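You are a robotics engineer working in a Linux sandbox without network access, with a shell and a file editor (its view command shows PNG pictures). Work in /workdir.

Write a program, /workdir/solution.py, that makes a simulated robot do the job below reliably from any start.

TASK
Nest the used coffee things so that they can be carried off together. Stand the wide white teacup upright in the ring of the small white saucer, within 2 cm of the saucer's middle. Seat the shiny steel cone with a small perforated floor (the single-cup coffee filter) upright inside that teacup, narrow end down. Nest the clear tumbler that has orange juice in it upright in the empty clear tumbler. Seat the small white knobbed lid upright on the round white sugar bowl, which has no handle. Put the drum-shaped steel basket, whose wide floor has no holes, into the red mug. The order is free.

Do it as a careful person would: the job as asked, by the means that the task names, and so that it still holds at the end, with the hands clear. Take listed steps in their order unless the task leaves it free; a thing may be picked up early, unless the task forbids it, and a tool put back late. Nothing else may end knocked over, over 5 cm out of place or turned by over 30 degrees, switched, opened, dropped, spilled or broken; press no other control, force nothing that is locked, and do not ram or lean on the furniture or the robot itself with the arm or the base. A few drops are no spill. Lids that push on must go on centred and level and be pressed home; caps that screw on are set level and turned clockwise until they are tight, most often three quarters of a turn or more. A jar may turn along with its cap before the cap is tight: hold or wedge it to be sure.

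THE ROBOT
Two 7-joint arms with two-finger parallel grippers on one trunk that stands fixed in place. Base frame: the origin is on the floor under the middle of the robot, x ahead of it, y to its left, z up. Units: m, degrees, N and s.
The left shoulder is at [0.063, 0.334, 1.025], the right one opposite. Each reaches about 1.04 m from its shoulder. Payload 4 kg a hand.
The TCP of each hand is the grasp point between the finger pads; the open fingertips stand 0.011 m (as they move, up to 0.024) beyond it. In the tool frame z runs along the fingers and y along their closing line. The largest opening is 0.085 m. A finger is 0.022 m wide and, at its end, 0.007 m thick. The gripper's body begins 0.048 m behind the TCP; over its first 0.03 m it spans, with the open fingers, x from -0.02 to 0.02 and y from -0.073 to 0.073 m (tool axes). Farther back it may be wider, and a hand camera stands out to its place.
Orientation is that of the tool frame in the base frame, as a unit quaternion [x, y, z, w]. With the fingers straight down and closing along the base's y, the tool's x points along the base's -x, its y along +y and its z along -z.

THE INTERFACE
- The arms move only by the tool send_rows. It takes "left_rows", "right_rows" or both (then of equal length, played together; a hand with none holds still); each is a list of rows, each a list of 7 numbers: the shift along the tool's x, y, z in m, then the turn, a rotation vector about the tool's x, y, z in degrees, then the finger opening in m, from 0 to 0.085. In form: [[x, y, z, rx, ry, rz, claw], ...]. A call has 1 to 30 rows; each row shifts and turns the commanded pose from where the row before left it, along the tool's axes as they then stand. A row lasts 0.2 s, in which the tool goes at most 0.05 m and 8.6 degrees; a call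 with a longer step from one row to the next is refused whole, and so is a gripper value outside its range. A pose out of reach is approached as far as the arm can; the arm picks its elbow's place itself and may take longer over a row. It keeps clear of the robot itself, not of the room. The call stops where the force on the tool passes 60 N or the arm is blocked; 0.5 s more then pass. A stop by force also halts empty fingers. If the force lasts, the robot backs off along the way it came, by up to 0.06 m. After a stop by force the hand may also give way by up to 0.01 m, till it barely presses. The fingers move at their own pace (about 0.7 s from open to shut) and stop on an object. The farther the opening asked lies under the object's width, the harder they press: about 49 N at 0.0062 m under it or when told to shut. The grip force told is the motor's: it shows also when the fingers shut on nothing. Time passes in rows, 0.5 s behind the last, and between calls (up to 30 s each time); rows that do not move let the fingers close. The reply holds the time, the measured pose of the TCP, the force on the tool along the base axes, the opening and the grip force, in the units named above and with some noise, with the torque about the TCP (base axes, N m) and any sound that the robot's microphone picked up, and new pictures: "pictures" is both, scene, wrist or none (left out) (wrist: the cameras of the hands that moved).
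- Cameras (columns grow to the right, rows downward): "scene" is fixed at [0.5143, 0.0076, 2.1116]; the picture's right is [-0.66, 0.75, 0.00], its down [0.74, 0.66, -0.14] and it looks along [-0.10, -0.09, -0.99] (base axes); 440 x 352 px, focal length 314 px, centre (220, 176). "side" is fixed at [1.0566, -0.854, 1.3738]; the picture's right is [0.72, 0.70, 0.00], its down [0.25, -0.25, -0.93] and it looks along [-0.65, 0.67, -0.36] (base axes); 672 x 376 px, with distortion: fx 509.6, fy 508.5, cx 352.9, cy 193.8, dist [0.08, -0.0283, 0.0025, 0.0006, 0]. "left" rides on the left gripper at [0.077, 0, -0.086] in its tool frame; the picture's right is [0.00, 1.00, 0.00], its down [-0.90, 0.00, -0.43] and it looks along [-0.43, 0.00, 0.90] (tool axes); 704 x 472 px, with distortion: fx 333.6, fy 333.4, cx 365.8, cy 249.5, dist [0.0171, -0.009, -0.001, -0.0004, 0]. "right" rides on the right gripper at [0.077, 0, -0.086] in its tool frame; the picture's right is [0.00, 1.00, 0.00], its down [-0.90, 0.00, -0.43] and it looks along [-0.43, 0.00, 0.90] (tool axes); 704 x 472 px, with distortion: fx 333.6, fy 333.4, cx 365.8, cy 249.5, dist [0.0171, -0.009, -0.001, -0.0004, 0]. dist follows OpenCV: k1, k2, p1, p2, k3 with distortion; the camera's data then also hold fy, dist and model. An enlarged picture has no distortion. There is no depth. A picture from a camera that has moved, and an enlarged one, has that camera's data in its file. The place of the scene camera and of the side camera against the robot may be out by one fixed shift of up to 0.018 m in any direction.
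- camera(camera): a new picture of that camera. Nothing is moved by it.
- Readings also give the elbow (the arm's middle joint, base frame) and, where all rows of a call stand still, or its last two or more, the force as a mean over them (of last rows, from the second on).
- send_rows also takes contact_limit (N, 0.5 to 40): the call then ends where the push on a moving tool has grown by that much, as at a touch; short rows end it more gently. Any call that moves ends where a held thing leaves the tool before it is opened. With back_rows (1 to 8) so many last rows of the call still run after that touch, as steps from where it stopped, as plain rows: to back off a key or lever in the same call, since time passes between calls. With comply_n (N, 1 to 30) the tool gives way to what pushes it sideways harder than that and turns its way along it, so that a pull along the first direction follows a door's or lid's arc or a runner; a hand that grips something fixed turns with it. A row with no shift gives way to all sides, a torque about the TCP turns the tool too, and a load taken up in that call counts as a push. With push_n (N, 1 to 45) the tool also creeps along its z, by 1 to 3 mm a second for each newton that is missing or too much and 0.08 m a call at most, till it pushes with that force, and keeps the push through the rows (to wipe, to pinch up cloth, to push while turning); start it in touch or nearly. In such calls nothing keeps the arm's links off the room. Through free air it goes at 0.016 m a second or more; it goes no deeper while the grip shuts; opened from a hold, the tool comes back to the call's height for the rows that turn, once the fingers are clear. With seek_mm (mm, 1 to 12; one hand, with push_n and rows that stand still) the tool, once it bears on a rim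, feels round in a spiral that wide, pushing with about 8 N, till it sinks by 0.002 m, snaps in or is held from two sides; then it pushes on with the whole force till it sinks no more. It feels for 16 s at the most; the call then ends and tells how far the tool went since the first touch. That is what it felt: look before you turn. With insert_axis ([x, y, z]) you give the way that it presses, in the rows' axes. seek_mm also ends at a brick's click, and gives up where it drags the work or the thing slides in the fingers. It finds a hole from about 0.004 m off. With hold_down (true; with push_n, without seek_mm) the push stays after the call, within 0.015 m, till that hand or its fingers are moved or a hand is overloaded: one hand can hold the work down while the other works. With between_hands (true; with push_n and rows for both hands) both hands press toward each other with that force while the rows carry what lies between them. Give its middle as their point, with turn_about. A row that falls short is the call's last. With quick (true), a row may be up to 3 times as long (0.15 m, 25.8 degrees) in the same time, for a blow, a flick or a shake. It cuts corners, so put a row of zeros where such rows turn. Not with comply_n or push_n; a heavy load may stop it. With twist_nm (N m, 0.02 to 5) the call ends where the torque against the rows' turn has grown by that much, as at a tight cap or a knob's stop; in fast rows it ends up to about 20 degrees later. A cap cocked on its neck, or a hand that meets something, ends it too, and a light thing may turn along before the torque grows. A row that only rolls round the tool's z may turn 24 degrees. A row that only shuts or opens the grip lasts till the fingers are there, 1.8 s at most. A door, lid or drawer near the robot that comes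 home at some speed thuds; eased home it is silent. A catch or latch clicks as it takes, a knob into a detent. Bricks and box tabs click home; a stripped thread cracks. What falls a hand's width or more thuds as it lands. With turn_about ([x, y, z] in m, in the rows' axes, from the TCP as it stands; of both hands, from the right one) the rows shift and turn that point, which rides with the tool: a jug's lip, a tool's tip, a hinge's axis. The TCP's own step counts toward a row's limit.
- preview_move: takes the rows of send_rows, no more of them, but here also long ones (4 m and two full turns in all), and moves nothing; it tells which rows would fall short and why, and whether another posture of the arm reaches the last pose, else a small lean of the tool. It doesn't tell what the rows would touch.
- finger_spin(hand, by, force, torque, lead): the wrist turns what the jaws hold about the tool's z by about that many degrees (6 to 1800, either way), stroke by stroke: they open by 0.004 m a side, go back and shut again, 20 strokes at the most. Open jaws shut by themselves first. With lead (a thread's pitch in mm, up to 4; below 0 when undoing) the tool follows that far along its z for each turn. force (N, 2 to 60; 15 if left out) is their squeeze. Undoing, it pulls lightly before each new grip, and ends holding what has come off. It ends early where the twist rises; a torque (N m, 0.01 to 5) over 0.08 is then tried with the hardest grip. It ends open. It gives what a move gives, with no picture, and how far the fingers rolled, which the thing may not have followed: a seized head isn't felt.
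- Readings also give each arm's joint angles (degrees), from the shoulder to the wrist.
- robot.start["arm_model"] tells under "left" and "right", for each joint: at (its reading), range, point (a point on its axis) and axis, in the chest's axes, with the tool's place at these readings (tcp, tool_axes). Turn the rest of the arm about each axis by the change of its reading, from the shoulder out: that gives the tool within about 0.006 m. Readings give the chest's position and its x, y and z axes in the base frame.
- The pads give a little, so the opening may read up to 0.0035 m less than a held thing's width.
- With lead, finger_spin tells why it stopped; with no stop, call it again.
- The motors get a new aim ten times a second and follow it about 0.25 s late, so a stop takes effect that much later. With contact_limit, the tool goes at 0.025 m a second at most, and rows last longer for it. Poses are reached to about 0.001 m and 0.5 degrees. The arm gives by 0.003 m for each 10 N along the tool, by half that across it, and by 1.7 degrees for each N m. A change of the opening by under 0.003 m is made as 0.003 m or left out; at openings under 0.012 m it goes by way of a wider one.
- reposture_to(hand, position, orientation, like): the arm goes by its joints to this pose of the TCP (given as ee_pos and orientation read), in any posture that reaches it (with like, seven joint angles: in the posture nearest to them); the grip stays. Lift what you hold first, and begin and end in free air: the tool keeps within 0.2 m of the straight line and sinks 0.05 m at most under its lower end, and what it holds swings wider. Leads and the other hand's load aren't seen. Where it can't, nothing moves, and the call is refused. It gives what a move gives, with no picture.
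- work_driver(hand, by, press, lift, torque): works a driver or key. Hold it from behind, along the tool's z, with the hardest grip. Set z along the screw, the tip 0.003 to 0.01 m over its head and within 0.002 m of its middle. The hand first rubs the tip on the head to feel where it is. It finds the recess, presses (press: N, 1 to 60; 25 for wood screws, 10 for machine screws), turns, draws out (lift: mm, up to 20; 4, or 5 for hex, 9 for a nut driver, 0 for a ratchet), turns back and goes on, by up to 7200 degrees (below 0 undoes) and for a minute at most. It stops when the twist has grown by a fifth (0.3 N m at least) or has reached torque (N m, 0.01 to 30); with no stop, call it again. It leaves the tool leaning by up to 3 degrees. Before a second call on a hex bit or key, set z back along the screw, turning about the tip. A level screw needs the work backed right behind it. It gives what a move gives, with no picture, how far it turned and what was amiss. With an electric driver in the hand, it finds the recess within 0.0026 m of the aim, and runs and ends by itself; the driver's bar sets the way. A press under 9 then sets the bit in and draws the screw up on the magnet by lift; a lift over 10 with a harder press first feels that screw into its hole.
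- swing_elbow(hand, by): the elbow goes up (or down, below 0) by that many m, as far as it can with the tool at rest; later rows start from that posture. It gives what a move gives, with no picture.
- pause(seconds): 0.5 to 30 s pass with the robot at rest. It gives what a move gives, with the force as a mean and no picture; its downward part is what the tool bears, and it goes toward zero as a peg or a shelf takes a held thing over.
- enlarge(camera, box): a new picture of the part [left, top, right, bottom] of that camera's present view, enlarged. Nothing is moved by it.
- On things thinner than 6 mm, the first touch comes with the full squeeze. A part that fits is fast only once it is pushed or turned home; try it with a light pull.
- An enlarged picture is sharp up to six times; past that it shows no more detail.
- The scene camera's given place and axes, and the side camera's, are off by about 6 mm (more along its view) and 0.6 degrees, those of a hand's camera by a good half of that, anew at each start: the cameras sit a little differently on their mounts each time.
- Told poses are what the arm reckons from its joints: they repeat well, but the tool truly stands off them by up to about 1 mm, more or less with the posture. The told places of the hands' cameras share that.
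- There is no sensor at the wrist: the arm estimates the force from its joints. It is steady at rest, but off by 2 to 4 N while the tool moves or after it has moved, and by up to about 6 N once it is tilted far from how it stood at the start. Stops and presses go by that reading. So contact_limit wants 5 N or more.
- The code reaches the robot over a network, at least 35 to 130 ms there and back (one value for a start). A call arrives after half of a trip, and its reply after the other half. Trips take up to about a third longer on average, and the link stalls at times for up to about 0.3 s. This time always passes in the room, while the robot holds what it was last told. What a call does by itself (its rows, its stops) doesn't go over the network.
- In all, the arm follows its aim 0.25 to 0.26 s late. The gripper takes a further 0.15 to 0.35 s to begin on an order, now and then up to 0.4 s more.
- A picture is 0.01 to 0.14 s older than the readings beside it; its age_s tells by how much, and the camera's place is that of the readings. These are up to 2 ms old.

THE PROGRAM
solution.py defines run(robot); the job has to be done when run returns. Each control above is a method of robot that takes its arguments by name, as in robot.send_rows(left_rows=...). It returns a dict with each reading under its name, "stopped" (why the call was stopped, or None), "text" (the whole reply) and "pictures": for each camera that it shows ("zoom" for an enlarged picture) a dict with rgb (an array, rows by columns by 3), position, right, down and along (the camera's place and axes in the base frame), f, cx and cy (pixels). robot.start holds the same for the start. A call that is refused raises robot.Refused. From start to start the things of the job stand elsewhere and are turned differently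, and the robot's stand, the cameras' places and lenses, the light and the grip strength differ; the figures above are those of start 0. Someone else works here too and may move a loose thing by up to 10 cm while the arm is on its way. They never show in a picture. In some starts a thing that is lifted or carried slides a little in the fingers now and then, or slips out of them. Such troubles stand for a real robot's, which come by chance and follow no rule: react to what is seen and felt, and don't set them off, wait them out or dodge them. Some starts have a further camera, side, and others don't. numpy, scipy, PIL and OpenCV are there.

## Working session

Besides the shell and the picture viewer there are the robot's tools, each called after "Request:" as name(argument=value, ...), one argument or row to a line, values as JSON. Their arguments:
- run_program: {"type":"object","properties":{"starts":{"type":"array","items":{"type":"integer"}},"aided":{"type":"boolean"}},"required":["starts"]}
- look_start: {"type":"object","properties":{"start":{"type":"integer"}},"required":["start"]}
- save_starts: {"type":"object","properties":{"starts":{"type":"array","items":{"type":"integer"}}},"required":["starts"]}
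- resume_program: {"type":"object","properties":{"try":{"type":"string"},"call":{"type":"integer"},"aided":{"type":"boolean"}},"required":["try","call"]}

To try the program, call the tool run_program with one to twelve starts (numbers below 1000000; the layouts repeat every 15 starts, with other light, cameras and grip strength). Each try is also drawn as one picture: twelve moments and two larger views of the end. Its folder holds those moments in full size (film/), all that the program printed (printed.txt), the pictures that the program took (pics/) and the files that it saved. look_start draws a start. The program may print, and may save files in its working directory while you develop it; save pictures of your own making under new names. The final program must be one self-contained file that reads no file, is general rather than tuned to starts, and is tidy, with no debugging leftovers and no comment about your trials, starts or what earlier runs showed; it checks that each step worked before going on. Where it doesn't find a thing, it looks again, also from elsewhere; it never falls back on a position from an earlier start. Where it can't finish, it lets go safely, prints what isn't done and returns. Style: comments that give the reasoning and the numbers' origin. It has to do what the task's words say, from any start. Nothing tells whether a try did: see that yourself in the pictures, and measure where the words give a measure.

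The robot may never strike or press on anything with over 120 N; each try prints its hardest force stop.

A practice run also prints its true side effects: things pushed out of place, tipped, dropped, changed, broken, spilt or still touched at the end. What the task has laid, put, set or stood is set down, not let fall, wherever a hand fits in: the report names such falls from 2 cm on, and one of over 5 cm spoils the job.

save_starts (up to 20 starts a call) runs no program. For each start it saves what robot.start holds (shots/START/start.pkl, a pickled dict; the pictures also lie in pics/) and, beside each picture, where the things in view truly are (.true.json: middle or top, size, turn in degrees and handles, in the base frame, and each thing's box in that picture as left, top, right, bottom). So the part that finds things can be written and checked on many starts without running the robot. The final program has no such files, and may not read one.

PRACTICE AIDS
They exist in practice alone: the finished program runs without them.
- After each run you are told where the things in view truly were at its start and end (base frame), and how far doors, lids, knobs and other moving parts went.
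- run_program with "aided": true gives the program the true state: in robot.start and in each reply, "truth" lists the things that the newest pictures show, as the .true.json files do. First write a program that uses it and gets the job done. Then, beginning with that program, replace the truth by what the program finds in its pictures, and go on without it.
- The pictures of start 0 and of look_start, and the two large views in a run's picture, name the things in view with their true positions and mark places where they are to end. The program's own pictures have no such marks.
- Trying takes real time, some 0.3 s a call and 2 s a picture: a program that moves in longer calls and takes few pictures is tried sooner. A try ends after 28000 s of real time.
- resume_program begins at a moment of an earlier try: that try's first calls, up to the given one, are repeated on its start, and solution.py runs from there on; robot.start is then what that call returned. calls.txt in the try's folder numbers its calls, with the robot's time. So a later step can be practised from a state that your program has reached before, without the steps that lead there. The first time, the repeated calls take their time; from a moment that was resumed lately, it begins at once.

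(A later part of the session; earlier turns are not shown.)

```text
right move [ 0.54   -0.0934  1.1895] [-90.  25.   0.] err 2.3mm 0.51deg stop= t=20.1 F=[1.3, -1.9, 0.2] gap=0.0851 gf=0.0 q=[19.1, 25.8, 13.9, 52.2, -31.2, 97.6, 77.6] model=[ 0.66 95.55 73.24]
right move [ 0.431  -0.1767  1.1895] [-150.   25.    0.] err 0.9mm 0.18deg stop= t=23.1 F=[3.3, -1.0, -0.4] gap=0.0851 gf=0.1 q=[32.5, -5.9, 11.9, 91.0, -3.0, 70.3, 10.0] model=[ 0.52 70.21 10.78]
right move [ 0.5166 -0.32    1.1895] [-180.   25.    0.] err 0.8mm 0.17deg stop= t=24.9 F=[3.2, -0.5, -1.3] gap=0.0851 gf=0.1 q=[21.5, 1.3, 20.9, 84.2, -0.2, 69.7, -0.8] model=[ 0.55 69.46 -2.64]
right move [ 0.431  -0.4433  1.1895] [-210.   25.    0.] err 1.3mm 0.17deg stop= t=26.5 F=[0.3, 0.9, -2.3] gap=0.0851 gf=0.1 q=[19.8, -8.7, 25.1, 92.4, 14.1, 72.7, -25.7] model=[  0.51  71.64 -21.28]
right move [ 0.54   -0.5266  1.1895] [-270.   25.    0.] err 1.5mm 0.26deg stop= t=28.8 F=[-0.2, 1.3, -0.6] gap=0.0851 gf=0.0 q=[8.9, 26.0, 32.6, 54.3, 10.0, 94.4, -68.6] model=[  0.66  97.1  -78.58]

start 22: the program ran to its end; ended at 29 s after 22 calls; force stops 0; side effects: none; picture: runs/009_start22/film.png
truly, at the start (base frame, m): teacup middle [0.455, 0.646, 0.941], turned -90.0 degrees; saucer middle [0.654, 0.388, 0.92], turned -172.0 degrees; single filter basket middle [0.602, 0.144, 0.923], turned -81.0 degrees; teacup top [0.455, 0.658, 0.917], turned -90.0 degrees; sugar bowl lid middle [0.436, 0.049, 0.928], turned -126.0 degrees; sugar bowl middle [0.567, 0.027, 0.942], turned 15.0 degrees; tumbler middle [0.46, -0.112, 0.956], turned -144.0 degrees; tumbler middle [0.437, -0.244, 0.956], turned -14.0 degrees; blind filter basket middle [0.609, -0.098, 0.922], turned 114.0 degrees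; mug middle [0.506, -0.371, 0.957], turned -30.0 degrees
truly, at the end (base frame, m): teacup middle [0.455, 0.646, 0.941], turned -90.0 degrees; saucer middle [0.654, 0.388, 0.92], turned -172.0 degrees; single filter basket middle [0.602, 0.144, 0.923], turned -81.0 degrees; teacup top [0.455, 0.658, 0.917], turned -90.0 degrees; sugar bowl lid middle [0.436, 0.049, 0.928], turned -126.0 degrees; sugar bowl middle [0.567, 0.027, 0.942], turned 15.0 degrees; tumbler middle [0.46, -0.112, 0.956], turned -144.0 degrees; tumbler middle [0.437, -0.244, 0.956], turned -14.0 degrees; blind filter basket middle [0.609, -0.098, 0.922], turned 114.0 degrees; mug middle [0.506, -0.371, 0.957], turned -30.0 degrees; sponge middle [0.695, -0.57, 0.926]; steel milk jug middle [0.76, -0.44, 0.965], turned 110.0 degrees; measuring jug middle [0.83, -0.605, 0.982], turned -105.0 degrees; teaspoon middle [0.695, 0.57, 0.917], turned -87.0 degrees
truly, parts that move: two-cup button slides from 0 (shut) to 2 (open) mm: -0 at the start, -0 to -0 on the way, -0 at the end; hot water button slides from 0 (shut) to 2 (open) mm: -0 at the start, -0 to -0 on the way, -0 at the end; grind size dial turns from 0 (shut) to 120 (open) degrees: 60 at the start, 60 to 60 on the way, 60 at the end; steam knob turns from 0 (shut) to 90 (open) degrees: 0 at the start, 0 to 0 on the way, 0 at the end; top drawer slides from 0 (shut) to 475 (open) mm: 0 at the start, 0 to 0 on the way, 0 at the end; kitchen scale tare button slides from 0 (shut) to 2 (open) mm: -0 at the start, -0 to -0 on the way, -0 at the end; steam wand turns from 0 (shut) to 38 (open) degrees: -0 at the start, -0 to -0 on the way, -0 at the end
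right move [ 0.33 -0.38  1.2 ] [-60.   0.   0.] err 0.5mm 0.26deg stop= t=2.3 F=[0.0, 1.2, 0.7] gap=0.0852 gf=0.0 q=[12.3, -5.2, 20.1, 82.9, 1.9, 102.2, 128.2] model=[  0.56 101.99 129.78]
left move [0.54   0.0934 1.1895] [90. 25.  0.] err 0.5mm 0.36deg stop= t=5.5 F=[-0.4, 1.5, 0.5] gap=0.0852 gf=0.0 q=[23.5, 26.6, 22.7, 51.7, -35.4, 100.0, 79.3] model=[  0.66  95.55 -73.24]
left move [0.431  0.1767 1.1895] [150.  25.   0.] err 1.4mm 0.70deg stop= t=7.7 F=[2.2, 1.1, -0.5] gap=0.0852 gf=0.0 q=[35.1, -6.7, 14.4, 92.0, -2.9, 69.2, 9.8] model=[  0.52  70.21 -10.78]
left move [0.5166 0.32   1.1895] [180.  25.   0.] err 1.4mm 0.29deg stop= t=9.8 F=[1.4, 0.7, 2.3] gap=0.0852 gf=0.1 q=[24.1, 1.4, 23.2, 84.1, -0.1, 69.9, -0.8] model=[ 0.55 69.46  2.64]
left move [0.431  0.4433 1.1895] [210.  25.   0.] err 1.1mm 0.14deg stop= t=12.0 F=[0.4, -0.9, 1.7] gap=0.0852 gf=0.1 q=[18.1, -8.2, 23.5, 92.2, 13.9, 72.8, -25.5] model=[ 0.51 71.64 21.28]
left move [0.54   0.5266 1.1895] [270.  25.   0.] err 0.7mm 0.51deg stop= t=14.2 F=[-0.4, -2.7, 1.5] gap=0.0852 gf=0.0 q=[7.8, 26.0, 31.0, 54.1, 10.5, 94.6, -69.3] model=[ 0.66 97.1  78.58]
left move [0.36 0.45 1.19] [180.  25.   0.] err 2.5mm 0.47deg stop= t=18.0 F=[0.2, -0.6, 1.1] gap=0.0852 gf=0.0 q=[23.3, -21.9, 34.7, 98.8, 7.3, 74.5, 12.0] model=[  0.49  76.64 -35.71]
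right move [ 0.54   -0.0934  1.1895] [-90.  25.   0.] err 1.0mm 0.27deg stop= t=20.9 F=[0.8, -0.4, 0.1] gap=0.0852 gf=0.0 q=[21.0, 25.8, 17.1, 52.4, -32.5, 98.2, 78.4] model=[ 0.66 95.55 73.24]
right move [ 0.431  -0.1767  1.1895] [-150.   25.    0.] err 1.0mm 0.34deg stop= t=23.9 F=[0.9, 0.5, 0.3] gap=0.0852 gf=0.0 q=[35.3, -6.3, 14.5, 91.5, -2.8, 69.7, 9.9] model=[ 0.52 70.21 10.78]
right move [ 0.5166 -0.32    1.1895] [-180.   25.    0.] err 0.6mm 0.53deg stop= t=25.4 F=[-0.1, 0.1, 1.0] gap=0.0852 gf=0.1 q=[24.0, 1.5, 23.4, 83.9, -0.2, 70.2, -0.6] model=[ 0.55 69.46 -2.64]
right move [ 0.431  -0.4433  1.1895] [-210.   25.    0.] err 1.7mm 0.64deg stop= t=26.8 F=[0.1, 0.8, 0.3] gap=0.0852 gf=0.1 q=[22.1, -9.4, 26.3, 93.4, 15.3, 72.0, -27.2] model=[  0.51  71.64 -21.28]
right move [ 0.54   -0.5266  1.1895] [-270.   25.    0.] err 1.5mm 0.58deg stop= t=29.1 F=[-1.5, 1.2, -0.2] gap=0.0852 gf=0.1 q=[9.3, 26.9, 34.4, 53.4, 8.6, 95.2, -67.7] model=[  0.66  97.1  -78.58]

start 23: the program ran to its end; ended at 29 s after 22 calls; force stops 0; side effects: none; picture: runs/009_start23/film.png
truly, at the start (base frame, m): teacup middle [0.536, 0.519, 0.941], turned -90.0 degrees; saucer middle [0.58, 0.18, 0.92], turned -90.0 degrees; single filter basket middle [0.614, 0.041, 0.923], turned -49.0 degrees; teacup top [0.536, 0.531, 0.917], turned -90.0 degrees; sugar bowl lid middle [0.443, 0.032, 0.928], turned -89.0 degrees; sugar bowl middle [0.594, -0.123, 0.942], turned 4.0 degrees; tumbler middle [0.49, -0.188, 0.956], turned -179.0 degrees; tumbler middle [0.629, -0.404, 0.956], turned -150.0 degrees; blind filter basket middle [0.62, -0.239, 0.922], turned -3.0 degrees; mug middle [0.531, -0.555, 0.957], turned 33.0 degrees
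truly, at the end (base frame, m): teacup middle [0.536, 0.519, 0.941], turned -90.0 degrees; saucer middle [0.58, 0.18, 0.92], turned -90.0 degrees; single filter basket middle [0.614, 0.041, 0.923], turned -49.0 degrees; teacup top [0.536, 0.531, 0.917], turned -90.0 degrees; sugar bowl lid middle [0.443, 0.032, 0.928], turned -89.0 degrees; sugar bowl middle [0.594, -0.123, 0.942], turned 4.0 degrees; tumbler middle [0.49, -0.188, 0.956], turned -179.0 degrees; tumbler middle [0.629, -0.404, 0.956], turned -150.0 degrees; blind filter basket middle [0.62, -0.239, 0.922], turned -3.0 degrees; mug middle [0.531, -0.555, 0.957], turned 33.0 degrees; steel milk jug middle [0.76, -0.54, 0.965], turned 110.0 degrees; sponge middle [0.695, -0.67, 0.926]; measuring jug middle [0.83, -0.705, 0.982], turned -105.0 degrees; teaspoon middle [0.695, 0.47, 0.917], turned -87.0 degrees
truly, parts that move: power button slides from 0 (shut) to 2 (open) mm: -0 at the start, -0 to -0 on the way, -0 at the end; one-cup button slides from 0 (shut) to 2 (open) mm: -0 at the start, -0 to -0 on the way, -0 at the end; grind size dial turns from 0 (shut) to 120 (open) degrees: 60 at the start, 60 to 60 on the way, 60 at the end; two-cup button slides from 0 (shut) to 2 (open) mm: -0 at the start, -0 to -0 on the way, -0 at the end; hot water button slides from 0 (shut) to 2 (open) mm: -0 at the start, -0 to -0 on the way, -0 at the end; kitchen scale tare button slides from 0 (shut) to 2 (open) mm: -0 at the start, -0 to -0 on the way, -0 at the end; top drawer slides from 0 (shut) to 475 (open) mm: 0 at the start, 0 to 0 on the way, 0 at the end; steam knob turns from 0 (shut) to 90 (open) degrees: 0 at the start, 0 to 0 on the way, 0 at the end
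right move [ 0.33 -0.38  1.2 ] [-60.   0.   0.] err 0.3mm 0.36deg stop= t=2.2 F=[-0.4, 1.8, -1.2] gap=0.0853 gf=0.1 q=[12.4, -5.6, 20.2, 83.2, 1.9, 101.8, 127.9] model=[  0.56 101.99 129.78]
left move [0.54   0.0934 1.1895] [90. 25.  0.] err 0.5mm 0.54deg stop= t=5.3 F=[-0.2, 0.0, 0.4] gap=0.0853 gf=0.0 q=[16.1, 26.3, 7.8, 51.4, -28.5, 97.6, 75.5] model=[  0.66  95.55 -73.24]
left move [0.431  0.1767 1.1895] [150.  25.   0.] err 1.3mm 0.73deg stop= t=7.6 F=[-0.6, 0.2, 1.2] gap=0.0853 gf=0.1 q=[26.3, -6.4, 6.6, 91.9, -3.8, 69.1, 11.1] model=[  0.52  70.21 -10.78]
left move [0.5166 0.32   1.1895] [180.  25.   0.] err 0.3mm 0.31deg stop= t=9.2 F=[-1.7, -0.6, 1.2] gap=0.0853 gf=0.1 q=[16.1, 1.5, 15.2, 84.0, 0.2, 69.8, -0.9] model=[ 0.55 69.46  2.64]
left move [0.431  0.4433 1.1895] [210.  25.   0.] err 0.6mm 0.17deg stop= t=10.8 F=[-0.3, 0.2, 2.4] gap=0.0853 gf=0.0 q=[14.1, -8.1, 20.5, 92.3, 12.9, 72.5, -24.6] model=[ 0.51 71.64 21.28]
left move [0.54   0.5266 1.1895] [270.  25.   0.] err 0.2mm 0.19deg stop= t=13.3 F=[-0.3, -0.2, 1.4] gap=0.0853 gf=0.0 q=[6.2, 25.5, 27.4, 54.3, 12.2, 94.7, -70.1] model=[ 0.66 97.1  78.58]
left move [0.36 0.45 1.19] [180.  25.   0.] err 0.5mm 0.49deg stop= t=16.5 F=[-0.7, -0.5, 1.4] gap=0.0853 gf=0.0 q=[17.5, -20.1, 31.7, 98.3, 4.6, 74.6, 14.9] model=[  0.49  76.64 -35.71]
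right move [ 0.54   -0.0934  1.1895] [-90.  25.   0.] err 0.6mm 0.30deg stop= t=19.4 F=[1.2, 2.6, -1.6] gap=0.0853 gf=0.0 q=[20.3, 26.2, 16.2, 52.0, -32.5, 98.5, 77.9] model=[ 0.66 95.55 73.24]
right move [ 0.431  -0.1767  1.1895] [-150.   25.    0.] err 0.3mm 0.38deg stop= t=22.4 F=[-0.4, 2.9, 1.1] gap=0.0853 gf=0.1 q=[34.4, -6.3, 13.6, 91.3, -2.6, 69.9, 10.0] model=[ 0.52 70.21 10.78]
right move [ 0.5166 -0.32    1.1895] [-180.   25.    0.] err 1.9mm 0.33deg stop= t=24.1 F=[-1.5, 1.3, -0.1] gap=0.0853 gf=0.1 q=[23.1, 1.3, 22.7, 84.5, -0.4, 69.7, -0.6] model=[ 0.55 69.46 -2.64]
right move [ 0.431  -0.4433  1.1895] [-210.   25.    0.] err 2.1mm 0.17deg stop= t=26.3 F=[-1.9, 1.1, 2.5] gap=0.0853 gf=0.2 q=[21.8, -8.6, 26.3, 92.4, 14.8, 72.7, -26.4] model=[  0.51  71.64 -21.28]
right move [ 0.54   -0.5266  1.1895] [-270.   25.    0.] err 1.3mm 0.28deg stop= t=29.3 F=[-3.6, 2.8, 1.2] gap=0.0853 gf=0.0 q=[9.7, 26.1, 34.6, 54.6, 8.7, 94.2, -67.8] model=[  0.66  97.1  -78.58]

start 24: the program ran to its end; ended at 29 s after 22 calls; force stops 0; side effects: none; picture: runs/009_start24/film.png
truly, at the start (base frame, m): teacup middle [0.631, 0.483, 0.941], turned -90.0 degrees; saucer middle [0.506, 0.295, 0.92], turned 90.0 degrees; single filter basket middle [0.553, 0.086, 0.923], turned 147.0 degrees; teacup top [0.631, 0.495, 0.917], turned -90.0 degrees; sugar bowl lid middle [0.51, -0.02, 0.928], turned -90.0 degrees; sugar bowl middle [0.67, 0.043, 0.942], turned 3.0 degrees; tumbler middle [0.497, -0.129, 0.956], turned 117.0 degrees; tumbler middle [0.524, -0.485, 0.956], turned -161.0 degrees; blind filter basket middle [0.655, -0.145, 0.922], turned 147.0 degrees; mug middle [0.635, -0.333, 0.957], turned 4.0 degrees
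truly, at the end (base frame, m): teacup middle [0.631, 0.483, 0.941], turned -90.0 degrees; saucer middle [0.506, 0.295, 0.92], turned 90.0 degrees; single filter basket middle [0.553, 0.086, 0.923], turned 147.0 degrees; teacup top [0.631, 0.495, 0.917], turned -90.0 degrees; sugar bowl lid middle [0.51, -0.02, 0.928], turned -90.0 degrees; sugar bowl middle [0.67, 0.043, 0.942], turned 3.0 degrees; tumbler middle [0.497, -0.129, 0.956], turned 117.0 degrees; tumbler middle [0.524, -0.485, 0.956], turned -161.0 degrees; blind filter basket middle [0.655, -0.145, 0.922], turned 147.0 degrees; mug middle [0.635, -0.333, 0.957], turned 4.0 degrees; sponge middle [0.745, -0.62, 0.926]; steel milk jug middle [0.81, -0.49, 0.965], turned 110.0 degrees; measuring jug middle [0.88, -0.655, 0.982], turned -105.0 degrees
truly, parts that move: power button slides from 0 (shut) to 2 (open) mm: -0 at the start, -0 to -0 on the way, -0 at the end; one-cup button slides from 0 (shut) to 2 (open) mm: -0 at the start, -0 to -0 on the way, -0 at the end; two-cup button slides from 0 (shut) to 2 (open) mm: -0 at the start, -0 to -0 on the way, -0 at the end; hot water button slides from 0 (shut) to 2 (open) mm: -0 at the start, -0 to -0 on the way, -0 at the end; grind size dial turns from 0 (shut) to 120 (open) degrees: 60 at the start, 60 to 60 on the way, 60 at the end; top drawer slides from 0 (shut) to 475 (open) mm: 0 at the start, 0 to 0 on the way, 0 at the end; kitchen scale tare button slides from 0 (shut) to 2 (open) mm: -0 at the start, -0 to -0 on the way, -0 at the end; steam knob turns from 0 (shut) to 90 (open) degrees: 0 at the start, 0 to 0 on the way, 0 at the end
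right move [ 0.33 -0.38  1.2 ] [-60.   0.   0.] err 0.4mm 0.15deg stop= t=2.3 F=[-0.4, -0.4, 2.1] gap=0.0851 gf=0.1 q=[9.1, -5.2, 17.5, 83.0, 1.5, 102.0, 128.5] model=[  0.56 101.99 129.78]
left move [0.54   0.0934 1.1895] [90. 25.  0.] err 0.9mm 0.27deg stop= t=5.6 F=[0.2, -2.5, -0.1] gap=0.0851 gf=0.1 q=[13.0, 26.2, 1.5, 51.3, -25.3, 96.6, 74.2] model=[  0.66  95.55 -73.24]
left move [0.431  0.1767 1.1895] [150.  25.   0.] err 1.3mm 0.55deg stop= t=8.0 F=[2.7, -3.7, 0.2] gap=0.0851 gf=0.0 q=[20.6, -6.0, 1.9, 91.5, -5.1, 69.5, 11.9] model=[  0.52  70.21 -10.78]
left move [0.5166 0.32   1.1895] [180.  25.   0.] err 0.9mm 0.48deg stop= t=9.8 F=[2.6, -3.1, -1.4] gap=0.0851 gf=0.0 q=[11.1, 1.8, 9.8, 83.5, 0.5, 70.1, -1.6] model=[ 0.55 69.46  2.64]
left move [0.431  0.4433 1.1895] [210.  25.   0.] err 1.7mm 0.56deg stop= t=11.4 F=[2.8, -2.6, -2.1] gap=0.0851 gf=0.1 q=[4.7, -8.0, 13.0, 92.5, 11.1, 71.6, -22.5] model=[ 0.51 71.64 21.28]
left move [0.54   0.5266 1.1895] [270.  25.   0.] err 0.7mm 0.18deg stop= t=13.8 F=[1.0, -2.0, -1.8] gap=0.0851 gf=0.1 q=[3.5, 25.4, 22.0, 53.9, 14.8, 95.3, -71.7] model=[ 0.66 97.1  78.58]
left move [0.36 0.45 1.19] [180.  25.   0.] err 1.2mm 0.51deg stop= t=17.0 F=[1.6, -2.4, -1.5] gap=0.0851 gf=0.0 q=[9.7, -18.7, 27.5, 98.2, 1.2, 74.5, 18.5] model=[  0.49  76.64 -35.71]
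right move [ 0.54   -0.0934  1.1895] [-90.  25.   0.] err 1.5mm 0.36deg stop= t=20.0 F=[-0.8, 0.3, -1.8] gap=0.0851 gf=0.1 q=[18.9, 25.6, 13.3, 52.6, -30.7, 97.5, 77.4] model=[ 0.66 95.55 73.24]
right move [ 0.431  -0.1767  1.1895] [-150.   25.    0.] err 1.5mm 0.54deg stop= t=23.2 F=[1.0, 0.0, 0.8] gap=0.0851 gf=0.0 q=[31.6, -5.6, 11.4, 90.5, -3.4, 70.8, 10.6] model=[ 0.52 70.21 10.78]
right move [ 0.5166 -0.32    1.1895] [-180.   25.    0.] err 1.5mm 0.27deg stop= t=25.0 F=[-1.3, 0.8, 2.1] gap=0.0851 gf=0.1 q=[20.8, 1.1, 20.2, 84.6, -0.2, 69.2, -0.9] model=[ 0.55 69.46 -2.64]
right move [ 0.431  -0.4433  1.1895] [-210.   25.    0.] err 0.8mm 0.25deg stop= t=26.6 F=[0.5, 2.7, 1.4] gap=0.0851 gf=0.0 q=[18.8, -8.7, 24.3, 92.8, 13.9, 72.3, -25.3] model=[  0.51  71.64 -21.28]
right move [ 0.54   -0.5266  1.1895] [-270.   25.    0.] err 0.2mm 0.41deg stop= t=29.1 F=[-1.0, 0.2, 0.9] gap=0.0851 gf=0.0 q=[8.3, 25.8, 31.7, 54.5, 10.0, 94.3, -69.0] model=[  0.66  97.1  -78.58]

start 25: the program ran to its end; ended at 28 s after 22 calls; force stops 0; side effects: none; picture: runs/009_start25/film.png
truly, at the start (base frame, m): teacup middle [0.537, 0.575, 0.941], turned -90.0 degrees; saucer middle [0.487, 0.4, 0.92], turned -42.0 degrees; single filter basket middle [0.574, 0.039, 0.923], turned -158.0 degrees; teacup top [0.537, 0.587, 0.917], turned -90.0 degrees; sugar bowl lid middle [0.513, 0.203, 0.928], turned -21.0 degrees; sugar bowl middle [0.609, -0.072, 0.942], turned -97.0 degrees; tumbler middle [0.466, -0.128, 0.956], turned -75.0 degrees; tumbler middle [0.445, -0.403, 0.956], turned -107.0 degrees; blind filter basket middle [0.611, -0.189, 0.922], turned -51.0 degrees; mug middle [0.585, -0.462, 0.957], turned -36.0 degrees
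truly, at the end (base frame, m): teacup middle [0.537, 0.575, 0.941], turned -90.0 degrees; saucer middle [0.487, 0.4, 0.92], turned -42.0 degrees; single filter basket middle [0.574, 0.039, 0.923], turned -158.0 degrees; teacup top [0.537, 0.587, 0.917], turned -90.0 degrees; sugar bowl lid middle [0.513, 0.203, 0.928], turned -21.0 degrees; sugar bowl middle [0.609, -0.072, 0.942], turned -97.0 degrees; tumbler middle [0.466, -0.128, 0.956], turned -75.0 degrees; tumbler middle [0.445, -0.403, 0.956], turned -107.0 degrees; blind filter basket middle [0.611, -0.189, 0.922], turned -51.0 degrees; mug middle [0.585, -0.462, 0.957], turned -36.0 degrees; sponge middle [0.695, -0.62, 0.926]; steel milk jug middle [0.76, -0.49, 0.965], turned 110.0 degrees; measuring jug middle [0.83, -0.655, 0.982], turned -105.0 degrees; teaspoon middle [0.695, 0.52, 0.917], turned -87.0 degrees
truly, parts that move: power button slides from 0 (shut) to 2 (open) mm: -0 at the start, -0 to -0 on the way, -0 at the end; one-cup button slides from 0 (shut) to 2 (open) mm: -0 at the start, -0 to -0 on the way, -0 at the end; two-cup button slides from 0 (shut) to 2 (open) mm: -0 at the start, -0 to -0 on the way, -0 at the end; hot water button slides from 0 (shut) to 2 (open) mm: -0 at the start, -0 to -0 on the way, -0 at the end; grind size dial turns from 0 (shut) to 120 (open) degrees: 60 at the start, 60 to 60 on the way, 60 at the end; top drawer slides from 0 (shut) to 475 (open) mm: 0 at the start, 0 to 0 on the way, 0 at the end; kitchen scale tare button slides from 0 (shut) to 2 (open) mm: -0 at the start, -0 to -0 on the way, -0 at the end; steam knob turns from 0 (shut) to 90 (open) degrees: 0 at the start, 0 to 0 on the way, 0 at the end
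right move [ 0.33 -0.38  1.2 ] [-60.   0.   0.] err 0.6mm 0.10deg stop= t=2.3 F=[-0.9, 0.2, 1.5] gap=0.0853 gf=0.0 q=[6.5, -5.1, 15.1, 82.9, 1.3, 102.1, 128.8] model=[  0.56 101.99 129.78]
left move [0.54   0.0934 1.1895] [90. 25.  0.] err 0.7mm 0.34deg stop= t=5.5 F=[0.9, -1.7, -1.4] gap=0.0853 gf=0.0 q=[20.6, 26.1, 16.7, 52.2, -32.6, 98.4, 77.9] model=[  0.66  95.55 -73.24]
left move [0.431  0.1767 1.1895] [150.  25.   0.] err 0.4mm 0.58deg stop= t=7.8 F=[0.2, -0.9, -1.5] gap=0.0853 gf=0.1 q=[35.1, -6.5, 14.0, 91.6, -2.2, 69.6, 9.8] model=[  0.52  70.21 -10.78]
left move [0.5166 0.32   1.1895] [180.  25.   0.] err 1.1mm 0.31deg stop= t=9.5 F=[1.4, -2.1, 0.4] gap=0.0853 gf=0.1 q=[23.8, 1.3, 23.3, 84.4, -0.2, 69.7, -0.7] model=[ 0.55 69.46  2.64]
left move [0.431  0.4433 1.1895] [210.  25.   0.] err 1.6mm 0.34deg stop= t=11.7 F=[0.6, -3.5, -0.7] gap=0.0853 gf=0.0 q=[21.5, -8.6, 26.2, 92.5, 14.7, 72.6, -26.0] model=[ 0.51 71.64 21.28]
left move [0.54   0.5266 1.1895] [270.  25.   0.] err 0.7mm 0.55deg stop= t=14.2 F=[3.1, -2.0, -2.5] gap=0.0853 gf=0.0 q=[9.3, 26.4, 34.4, 54.0, 8.5, 94.7, -67.9] model=[ 0.66 97.1  78.58]
left move [0.36 0.45 1.19] [180.  25.   0.] err 0.7mm 0.34deg stop= t=17.4 F=[0.9, -0.4, 0.0] gap=0.0853 gf=0.1 q=[25.6, -22.4, 35.2, 98.7, 8.7, 74.7, 10.1] model=[  0.49  76.64 -35.71]
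right move [ 0.54   -0.0934  1.1895] [-90.  25.   0.] err 0.5mm 0.15deg stop= t=19.8 F=[0.1, -0.5, 0.1] gap=0.0853 gf=0.1 q=[17.6, 25.9, 10.5, 52.0, -29.4, 97.4, 76.5] model=[ 0.66 95.55 73.24]
right move [ 0.431  -0.1767  1.1895] [-150.   25.    0.] err 1.0mm 0.47deg stop= t=22.1 F=[-0.7, 0.5, 0.7] gap=0.0853 gf=0.1 q=[29.0, -6.2, 9.1, 91.3, -3.6, 69.9, 10.4] model=[ 0.52 70.21 10.78]
right move [ 0.5166 -0.32    1.1895] [-180.   25.    0.] err 1.5mm 0.46deg stop= t=23.7 F=[-1.6, -0.2, 0.2] gap=0.0853 gf=0.0 q=[18.5, 1.8, 17.8, 83.8, -0.3, 70.0, -0.4] model=[ 0.55 69.46 -2.64]
right move [ 0.431  -0.4433  1.1895] [-210.   25.    0.] err 1.0mm 0.31deg stop= t=25.4 F=[-1.7, 2.2, -1.2] gap=0.0853 gf=0.0 q=[12.5, -8.3, 19.0, 92.7, 13.0, 72.0, -24.4] model=[  0.51  71.64 -21.28]
right move [ 0.54   -0.5266  1.1895] [-270.   25.    0.] err 1.6mm 0.27deg stop= t=27.7 F=[0.1, 2.9, 1.6] gap=0.0853 gf=0.1 q=[7.2, 25.8, 29.5, 53.9, 11.1, 94.7, -69.8] model=[  0.66  97.1  -78.58]

start 27: the program ran to its end; ended at 31 s after 22 calls; force stops 0; side effects: none; picture: runs/009_start27/film.png
truly, at the start (base frame, m): teacup middle [0.613, 0.372, 0.941], turned -90.0 degrees; saucer middle [0.737, 0.223, 0.92], turned -91.0 degrees; single filter basket middle [0.502, 0.141, 0.923], turned 131.0 degrees; teacup top [0.613, 0.384, 0.917], turned -90.0 degrees; sugar bowl lid middle [0.559, 0.0, 0.928], turned -111.0 degrees; sugar bowl middle [0.672, 0.018, 0.942], turned -179.0 degrees; tumbler middle [0.52, -0.138, 0.956], turned -127.0 degrees; tumbler middle [0.655, -0.394, 0.956], turned 166.0 degrees; blind filter basket middle [0.673, -0.151, 0.922], turned -80.0 degrees; mug middle [0.494, -0.415, 0.957], turned -173.0 degrees
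truly, at the end (base frame, m): teacup middle [0.613, 0.372, 0.941], turned -90.0 degrees; saucer middle [0.737, 0.223, 0.92], turned -91.0 degrees; single filter basket middle [0.502, 0.141, 0.923], turned 131.0 degrees; teacup top [0.613, 0.384, 0.917], turned -90.0 degrees; sugar bowl lid middle [0.559, 0.0, 0.928], turned -111.0 degrees; sugar bowl middle [0.672, 0.018, 0.942], turned -179.0 degrees; tumbler middle [0.52, -0.138, 0.956], turned -127.0 degrees; tumbler middle [0.655, -0.394, 0.956], turned 166.0 degrees; blind filter basket middle [0.673, -0.151, 0.922], turned -80.0 degrees; mug middle [0.494, -0.415, 0.957], turned -173.0 degrees; sponge middle [0.745, -0.62, 0.926]; steel milk jug middle [0.81, -0.49, 0.965], turned 110.0 degrees; measuring jug middle [0.88, -0.655, 0.982], turned -105.0 degrees
truly, parts that move: power button slides from 0 (shut) to 2 (open) mm: -0 at the start, -0 to -0 on the way, -0 at the end; one-cup button slides from 0 (shut) to 2 (open) mm: -0 at the start, -0 to -0 on the way, -0 at the end; two-cup button slides from 0 (shut) to 2 (open) mm: -0 at the start, -0 to -0 on the way, -0 at the end; hot water button slides from 0 (shut) to 2 (open) mm: -0 at the start, -0 to -0 on the way, -0 at the end; grind size dial turns from 0 (shut) to 120 (open) degrees: 60 at the start, 60 to 60 on the way, 60 at the end; top drawer slides from 0 (shut) to 475 (open) mm: 0 at the start, 0 to 0 on the way, 0 at the end; kitchen scale tare button slides from 0 (shut) to 2 (open) mm: -0 at the start, -0 to -0 on the way, -0 at the end; steam knob turns from 0 (shut) to 90 (open) degrees: 0 at the start, 0 to 0 on the way, 0 at the end
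right move [ 0.33 -0.38  1.2 ] [-60.   0.   0.] err 0.7mm 0.28deg stop= t=2.2 F=[1.1, 3.3, -1.2] gap=0.0851 gf=0.0 q=[11.3, -5.4, 19.3, 83.0, 1.7, 102.1, 128.1] model=[  0.56 101.99 129.78]
left move [0.54   0.0934 1.1895] [90. 25.  0.] err 0.8mm 0.49deg stop= t=5.4 F=[0.1, -1.1, -0.6] gap=0.0851 gf=0.0 q=[18.4, 26.3, 12.4, 51.6, -30.6, 98.2, 76.9] model=[  0.66  95.55 -73.24]
left move [0.431  0.1767 1.1895] [150.  25.   0.] err 0.8mm 0.84deg stop= t=7.8 F=[3.9, -0.8, -0.9] gap=0.0851 gf=0.1 q=[33.1, -6.7, 12.0, 92.0, -2.4, 69.0, 9.6] model=[  0.52  70.21 -10.78]
left move [0.5166 0.32   1.1895] [180.  25.   0.] err 1.1mm 0.48deg stop= t=10.1 F=[2.7, 1.5, 1.5] gap=0.0851 gf=0.1 q=[21.9, 1.4, 21.2, 84.1, -0.4, 70.0, -0.5] model=[ 0.55 69.46  2.64]
left move [0.431  0.4433 1.1895] [210.  25.   0.] err 0.4mm 0.29deg stop= t=12.5 F=[2.1, 1.2, 2.2] gap=0.0851 gf=0.2 q=[19.8, -8.5, 24.7, 92.6, 14.7, 72.6, -26.5] model=[ 0.51 71.64 21.28]
left move [0.54   0.5266 1.1895] [270.  25.   0.] err 1.3mm 0.27deg stop= t=14.9 F=[-0.3, 3.2, 1.3] gap=0.0851 gf=0.0 q=[8.6, 26.0, 32.7, 54.2, 9.6, 94.5, -68.5] model=[ 0.66 97.1  78.58]
left move [0.36 0.45 1.19] [180.  25.   0.] err 1.0mm 0.47deg stop= t=18.1 F=[3.2, 2.3, 1.6] gap=0.0851 gf=0.2 q=[23.1, -21.4, 34.7, 98.5, 6.8, 74.8, 12.4] model=[  0.49  76.64 -35.71]
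right move [ 0.54   -0.0934  1.1895] [-90.  25.   0.] err 0.4mm 0.08deg stop= t=20.4 F=[-0.8, 2.0, -0.4] gap=0.0851 gf=0.0 q=[20.1, 26.1, 15.6, 52.0, -32.1, 98.3, 77.7] model=[ 0.66 95.55 73.24]
right move [ 0.431  -0.1767  1.1895] [-150.   25.    0.] err 0.5mm 0.24deg stop= t=22.8 F=[2.6, 4.7, 1.2] gap=0.0851 gf=0.0 q=[34.1, -6.2, 13.4, 91.2, -2.7, 70.0, 9.9] model=[ 0.52 70.21 10.78]
right move [ 0.5166 -0.32    1.1895] [-180.   25.    0.] err 0.9mm 0.42deg stop= t=25.1 F=[2.3, 1.7, -0.6] gap=0.0851 gf=0.0 q=[23.0, 1.5, 22.4, 84.0, -0.3, 70.0, -0.8] model=[ 0.55 69.46 -2.64]
right move [ 0.431  -0.4433  1.1895] [-210.   25.    0.] err 1.3mm 0.40deg stop= t=27.4 F=[1.4, 4.1, 0.1] gap=0.0851 gf=0.0 q=[20.8, -8.8, 25.9, 92.8, 14.4, 72.1, -25.8] model=[  0.51  71.64 -21.28]
right move [ 0.54   -0.5266  1.1895] [-270.   25.    0.] err 0.5mm 0.15deg stop= t=30.6 F=[0.1, 3.6, -0.2] gap=0.0851 gf=0.0 q=[9.3, 26.1, 33.8, 54.6, 9.2, 94.3, -68.0] model=[  0.66  97.1  -78.58]

start 28: the program ran to its end; ended at 29 s after 22 calls; force stops 0; side effects: none; picture: runs/009_start28/film.png
truly, at the start (base frame, m): teacup middle [0.492, 0.46, 0.941], turned -90.0 degrees; saucer middle [0.58, 0.28, 0.92], turned -90.0 degrees; single filter basket middle [0.472, -0.011, 0.923], turned 105.0 degrees; teacup top [0.492, 0.472, 0.917], turned -90.0 degrees; sugar bowl lid middle [0.622, -0.07, 0.928], turned -99.0 degrees; sugar bowl middle [0.595, 0.054, 0.942], turned 25.0 degrees; tumbler middle [0.418, -0.131, 0.956], turned -90.0 degrees; tumbler middle [0.452, -0.239, 0.956], turned 83.0 degrees; blind filter basket middle [0.516, -0.137, 0.922], turned -22.0 degrees; mug middle [0.605, -0.39, 0.957], turned -75.0 degrees
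truly, at the end (base frame, m): teacup middle [0.492, 0.46, 0.941], turned -90.0 degrees; saucer middle [0.58, 0.28, 0.92], turned -90.0 degrees; single filter basket middle [0.472, -0.011, 0.923], turned 105.0 degrees; teacup top [0.492, 0.472, 0.917], turned -90.0 degrees; sugar bowl lid middle [0.622, -0.07, 0.928], turned -99.0 degrees; sugar bowl middle [0.595, 0.054, 0.942], turned 25.0 degrees; tumbler middle [0.418, -0.131, 0.956], turned -90.0 degrees; tumbler middle [0.452, -0.239, 0.956], turned 83.0 degrees; blind filter basket middle [0.516, -0.137, 0.922], turned -22.0 degrees; mug middle [0.605, -0.39, 0.957], turned -75.0 degrees; sponge middle [0.695, -0.57, 0.926]; steel milk jug middle [0.76, -0.44, 0.965], turned 110.0 degrees; measuring jug middle [0.83, -0.605, 0.982], turned -105.0 degrees; teaspoon middle [0.695, 0.57, 0.917], turned -87.0 degrees
truly, parts that move: power button slides from 0 (shut) to 2 (open) mm: -0 at the start, -0 to -0 on the way, -0 at the end; one-cup button slides from 0 (shut) to 2 (open) mm: -0 at the start, -0 to -0 on the way, -0 at the end; two-cup button slides from 0 (shut) to 2 (open) mm: -0 at the start, -0 to -0 on the way, -0 at the end; hot water button slides from 0 (shut) to 2 (open) mm: -0 at the start, -0 to -0 on the way, -0 at the end; grind size dial turns from 0 (shut) to 120 (open) degrees: 60 at the start, 60 to 60 on the way, 60 at the end; grind button slides from 0 (shut) to 2 (open) mm: -0 at the start, -0 to -0 on the way, -0 at the end; top drawer slides from 0 (shut) to 475 (open) mm: 0 at the start, 0 to 0 on the way, 0 at the end; kitchen scale tare button slides from 0 (shut) to 2 (open) mm: -0 at the start, -0 to -0 on the way, -0 at the end
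right move [ 0.33 -0.38  1.2 ] [-60.   0.   0.] err 0.6mm 0.38deg stop= t=2.3 F=[-0.4, 0.4, 1.7] gap=0.0853 gf=0.0 q=[8.0, -5.2, 16.6, 83.1, 1.2, 101.8, 128.8] model=[  0.56 101.99 129.78]
left move [0.54   0.0934 1.1895] [90. 25.  0.] err 0.7mm 0.12deg stop= t=5.7 F=[-0.6, 0.9, 0.7] gap=0.0853 gf=0.0 q=[20.8, 26.2, 17.4, 51.9, -33.1, 98.8, 78.4] model=[  0.66  95.55 -73.24]
left move [0.431  0.1767 1.1895] [150.  25.   0.] err 0.5mm 0.37deg stop= t=8.0 F=[0.0, -0.4, 0.5] gap=0.0853 gf=0.0 q=[36.0, -6.4, 14.7, 91.5, -2.1, 69.7, 9.4] model=[  0.52  70.21 -10.78]
left move [0.5166 0.32   1.1895] [180.  25.   0.] err 1.7mm 0.42deg stop= t=10.2 F=[0.8, 0.6, -0.1] gap=0.0853 gf=0.1 q=[24.6, 1.3, 24.0, 84.3, -0.3, 69.9, -0.7] model=[ 0.55 69.46  2.64]
left move [0.431  0.4433 1.1895] [210.  25.   0.] err 0.7mm 0.40deg stop= t=11.8 F=[1.2, 0.1, 1.1] gap=0.0853 gf=0.0 q=[18.6, -8.8, 23.6, 92.9, 14.5, 72.2, -26.3] model=[ 0.51 71.64 21.28]
left move [0.54   0.5266 1.1895] [270.  25.   0.] err 0.9mm 0.28deg stop= t=14.2 F=[-0.2, 1.5, 0.1] gap=0.0853 gf=0.1 q=[8.0, 26.0, 31.4, 54.1, 10.2, 94.6, -68.7] model=[ 0.66 97.1  78.58]
left move [0.36 0.45 1.19] [180.  25.   0.] err 0.5mm 0.23deg stop= t=17.4 F=[0.7, 0.2, 0.8] gap=0.0853 gf=0.1 q=[22.4, -21.3, 34.0, 98.3, 7.0, 74.9, 11.9] model=[  0.49  76.64 -35.71]
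right move [ 0.54   -0.0934  1.1895] [-90.  25.   0.] err 1.7mm 0.68deg stop= t=19.6 F=[0.1, -2.0, 2.0] gap=0.0853 gf=0.0 q=[18.7, 26.6, 12.4, 50.9, -30.1, 98.5, 76.1] model=[ 0.66 95.55 73.24]
right move [ 0.431  -0.1767  1.1895] [-150.   25.    0.] err 2.9mm 0.66deg stop= t=21.8 F=[0.6, 2.2, 2.1] gap=0.0853 gf=0.0 q=[30.3, -6.5, 10.6, 92.0, -3.9, 69.3, 11.1] model=[ 0.52 70.21 10.78]
right move [ 0.5166 -0.32    1.1895] [-180.   25.    0.] err 1.2mm 0.24deg stop= t=23.3 F=[-0.6, 0.9, 0.7] gap=0.0853 gf=0.0 q=[19.8, 1.5, 18.9, 83.9, 0.0, 69.9, -0.9] model=[ 0.55 69.46 -2.64]
right move [ 0.431  -0.4433  1.1895] [-210.   25.    0.] err 1.2mm 0.18deg stop= t=25.5 F=[0.4, -0.3, 0.7] gap=0.0853 gf=0.0 q=[13.7, -7.9, 19.9, 92.2, 13.1, 72.5, -25.0] model=[  0.51  71.64 -21.28]
right move [ 0.54   -0.5266  1.1895] [-270.   25.    0.] err 1.4mm 0.26deg stop= t=28.5 F=[-0.5, 0.0, 0.8] gap=0.0853 gf=0.0 q=[8.1, 25.5, 30.6, 54.8, 11.0, 94.2, -69.3] model=[  0.66  97.1  -78.58]

start 29: the program ran to its end; ended at 36 s after 23 calls; force stops 0; side effects: none; picture: runs/009_start29/film.png
truly, at the start (base frame, m): teacup middle [0.611, 0.563, 0.941], turned -90.0 degrees; saucer middle [0.564, 0.288, 0.92], turned -177.0 degrees; single filter basket middle [0.467, 0.145, 0.923], turned -175.0 degrees; teacup top [0.611, 0.575, 0.917], turned -90.0 degrees; sugar bowl lid middle [0.482, -0.004, 0.928], turned 148.0 degrees; sugar bowl middle [0.619, 0.115, 0.942], turned 6.0 degrees; tumbler middle [0.451, -0.122, 0.956], turned 23.0 degrees; tumbler middle [0.567, -0.228, 0.956], turned -85.0 degrees; blind filter basket middle [0.609, -0.076, 0.922], turned 42.0 degrees; mug middle [0.477, -0.482, 0.957], turned 9.0 degrees
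truly, at the end (base frame, m): teacup middle [0.611, 0.563, 0.941], turned -90.0 degrees; saucer middle [0.564, 0.288, 0.92], turned -177.0 degrees; single filter basket middle [0.467, 0.145, 0.923], turned -175.0 degrees; teacup top [0.611, 0.575, 0.917], turned -90.0 degrees; sugar bowl lid middle [0.482, -0.004, 0.928], turned 148.0 degrees; sugar bowl middle [0.619, 0.115, 0.942], turned 6.0 degrees; tumbler middle [0.451, -0.122, 0.956], turned 23.0 degrees; tumbler middle [0.567, -0.228, 0.956], turned -85.0 degrees; blind filter basket middle [0.609, -0.076, 0.922], turned 42.0 degrees; mug middle [0.477, -0.482, 0.957], turned 9.0 degrees; sponge middle [0.695, -0.57, 0.926]; steel milk jug middle [0.76, -0.44, 0.965], turned 110.0 degrees; measuring jug middle [0.83, -0.605, 0.982], turned -105.0 degrees; teaspoon middle [0.695, 0.57, 0.917], turned -87.0 degrees
truly, parts that move: power button slides from 0 (shut) to 2 (open) mm: -0 at the start, -0 to -0 on the way, -0 at the end; one-cup button slides from 0 (shut) to 2 (open) mm: -0 at the start, -0 to -0 on the way, -0 at the end; two-cup button slides from 0 (shut) to 2 (open) mm: -0 at the start, -0 to -0 on the way, -0 at the end; grind size dial turns from 0 (shut) to 120 (open) degrees: 60 at the start, 60 to 60 on the way, 60 at the end; hot water button slides from 0 (shut) to 2 (open) mm: -0 at the start, -0 to -0 on the way, -0 at the end; top drawer slides from 0 (shut) to 475 (open) mm: 0 at the start, 0 to 0 on the way, 0 at the end; kitchen scale tare button slides from 0 (shut) to 2 (open) mm: -0 at the start, -0 to -0 on the way, -0 at the end; steam knob turns from 0 (shut) to 90 (open) degrees: 0 at the start, 0 to 0 on the way, 0 at the end
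right move [ 0.33 -0.38  1.2 ] [-60.   0.   0.] err 0.5mm 0.15deg stop= t=2.4 F=[0.9, 1.0, 0.1] gap=0.0851 gf=0.1 q=[7.2, -5.2, 15.7, 83.1, 1.4, 101.8, 128.7] model=[  0.56 101.99 129.78]
left move [0.54   0.0934 1.1895] [90. 25.  0.] err 0.3mm 0.25deg stop= t=10.9 F=[-0.5, 1.8, 0.9] gap=0.0851 gf=0.1 q=[-1.6, 28.4, -29.3, 51.0, -9.2, 93.2, 65.2] model=[  0.66  95.55 -73.24]
left move [0.431  0.1767 1.1895] [150.  25.   0.] err 0.7mm 0.51deg stop= t=13.3 F=[1.7, 1.0, -0.7] gap=0.0851 gf=0.1 q=[-8.3, -5.7, -22.7, 90.3, -9.5, 70.7, 16.3] model=[  0.52  70.21 -10.78]
left move [0.5166 0.32   1.1895] [180.  25.   0.] err 0.7mm 0.47deg stop= t=15.7 F=[1.3, 0.1, 0.1] gap=0.0851 gf=0.0 q=[-14.0, 2.2, -16.8, 83.3, 2.3, 69.6, -2.8] model=[ 0.55 69.46  2.64]
left move [0.431  0.4433 1.1895] [210.  25.   0.] err 1.2mm 0.30deg stop= t=18.1 F=[0.7, 1.0, -0.3] gap=0.0851 gf=0.1 q=[-21.7, -6.4, -9.2, 91.2, 6.6, 71.6, -18.5] model=[ 0.51 71.64 21.28]
left move [0.54   0.5266 1.1895] [270.  25.   0.] err 1.1mm 0.27deg stop= t=21.4 F=[0.5, 0.8, -0.1] gap=0.0851 gf=0.1 q=[-13.0, 25.1, -9.4, 53.4, 29.1, 98.4, -80.1] model=[ 0.66 97.1  78.58]
left move [0.36 0.45 1.19] [180.  25.   0.] err 1.1mm 0.32deg stop= t=24.7 F=[0.4, 1.0, -0.9] gap=0.0851 gf=0.1 q=[-21.0, -15.2, 9.7, 98.1, -10.5, 75.1, 31.5] model=[  0.49  76.64 -35.71]
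right move [ 0.54   -0.0934  1.1895] [-90.  25.   0.] err 0.3mm 0.41deg stop= t=27.1 F=[1.0, -1.1, -0.3] gap=0.0851 gf=0.1 q=[18.0, 26.2, 11.4, 51.6, -30.1, 98.0, 76.4] model=[ 0.66 95.55 73.24]
right move [ 0.431  -0.1767  1.1895] [-150.   25.    0.] err 0.7mm 0.55deg stop= t=29.6 F=[1.4, -0.7, -1.0] gap=0.0851 gf=0.0 q=[29.6, -6.2, 9.7, 91.6, -3.8, 69.5, 10.7] model=[ 0.52 70.21 10.78]
right move [ 0.5166 -0.32    1.1895] [-180.   25.    0.] err 1.6mm 0.46deg stop= t=31.3 F=[1.1, 0.9, -2.1] gap=0.0851 gf=0.0 q=[18.9, 1.6, 18.5, 83.8, -0.4, 70.0, -0.3] model=[ 0.55 69.46 -2.64]
right move [ 0.431  -0.4433  1.1895] [-210.   25.    0.] err 1.9mm 0.23deg stop= t=33.1 F=[0.9, -0.2, -1.6] gap=0.0851 gf=0.1 q=[16.6, -8.8, 22.2, 92.9, 13.8, 72.2, -25.6] model=[  0.51  71.64 -21.28]
right move [ 0.54   -0.5266  1.1895] [-270.   25.    0.] err 0.6mm 0.27deg stop= t=35.5 F=[0.9, 1.3, -0.9] gap=0.0851 gf=0.1 q=[7.2, 25.7, 29.5, 54.1, 11.1, 94.6, -69.7] model=[  0.66  97.1  -78.58]
```

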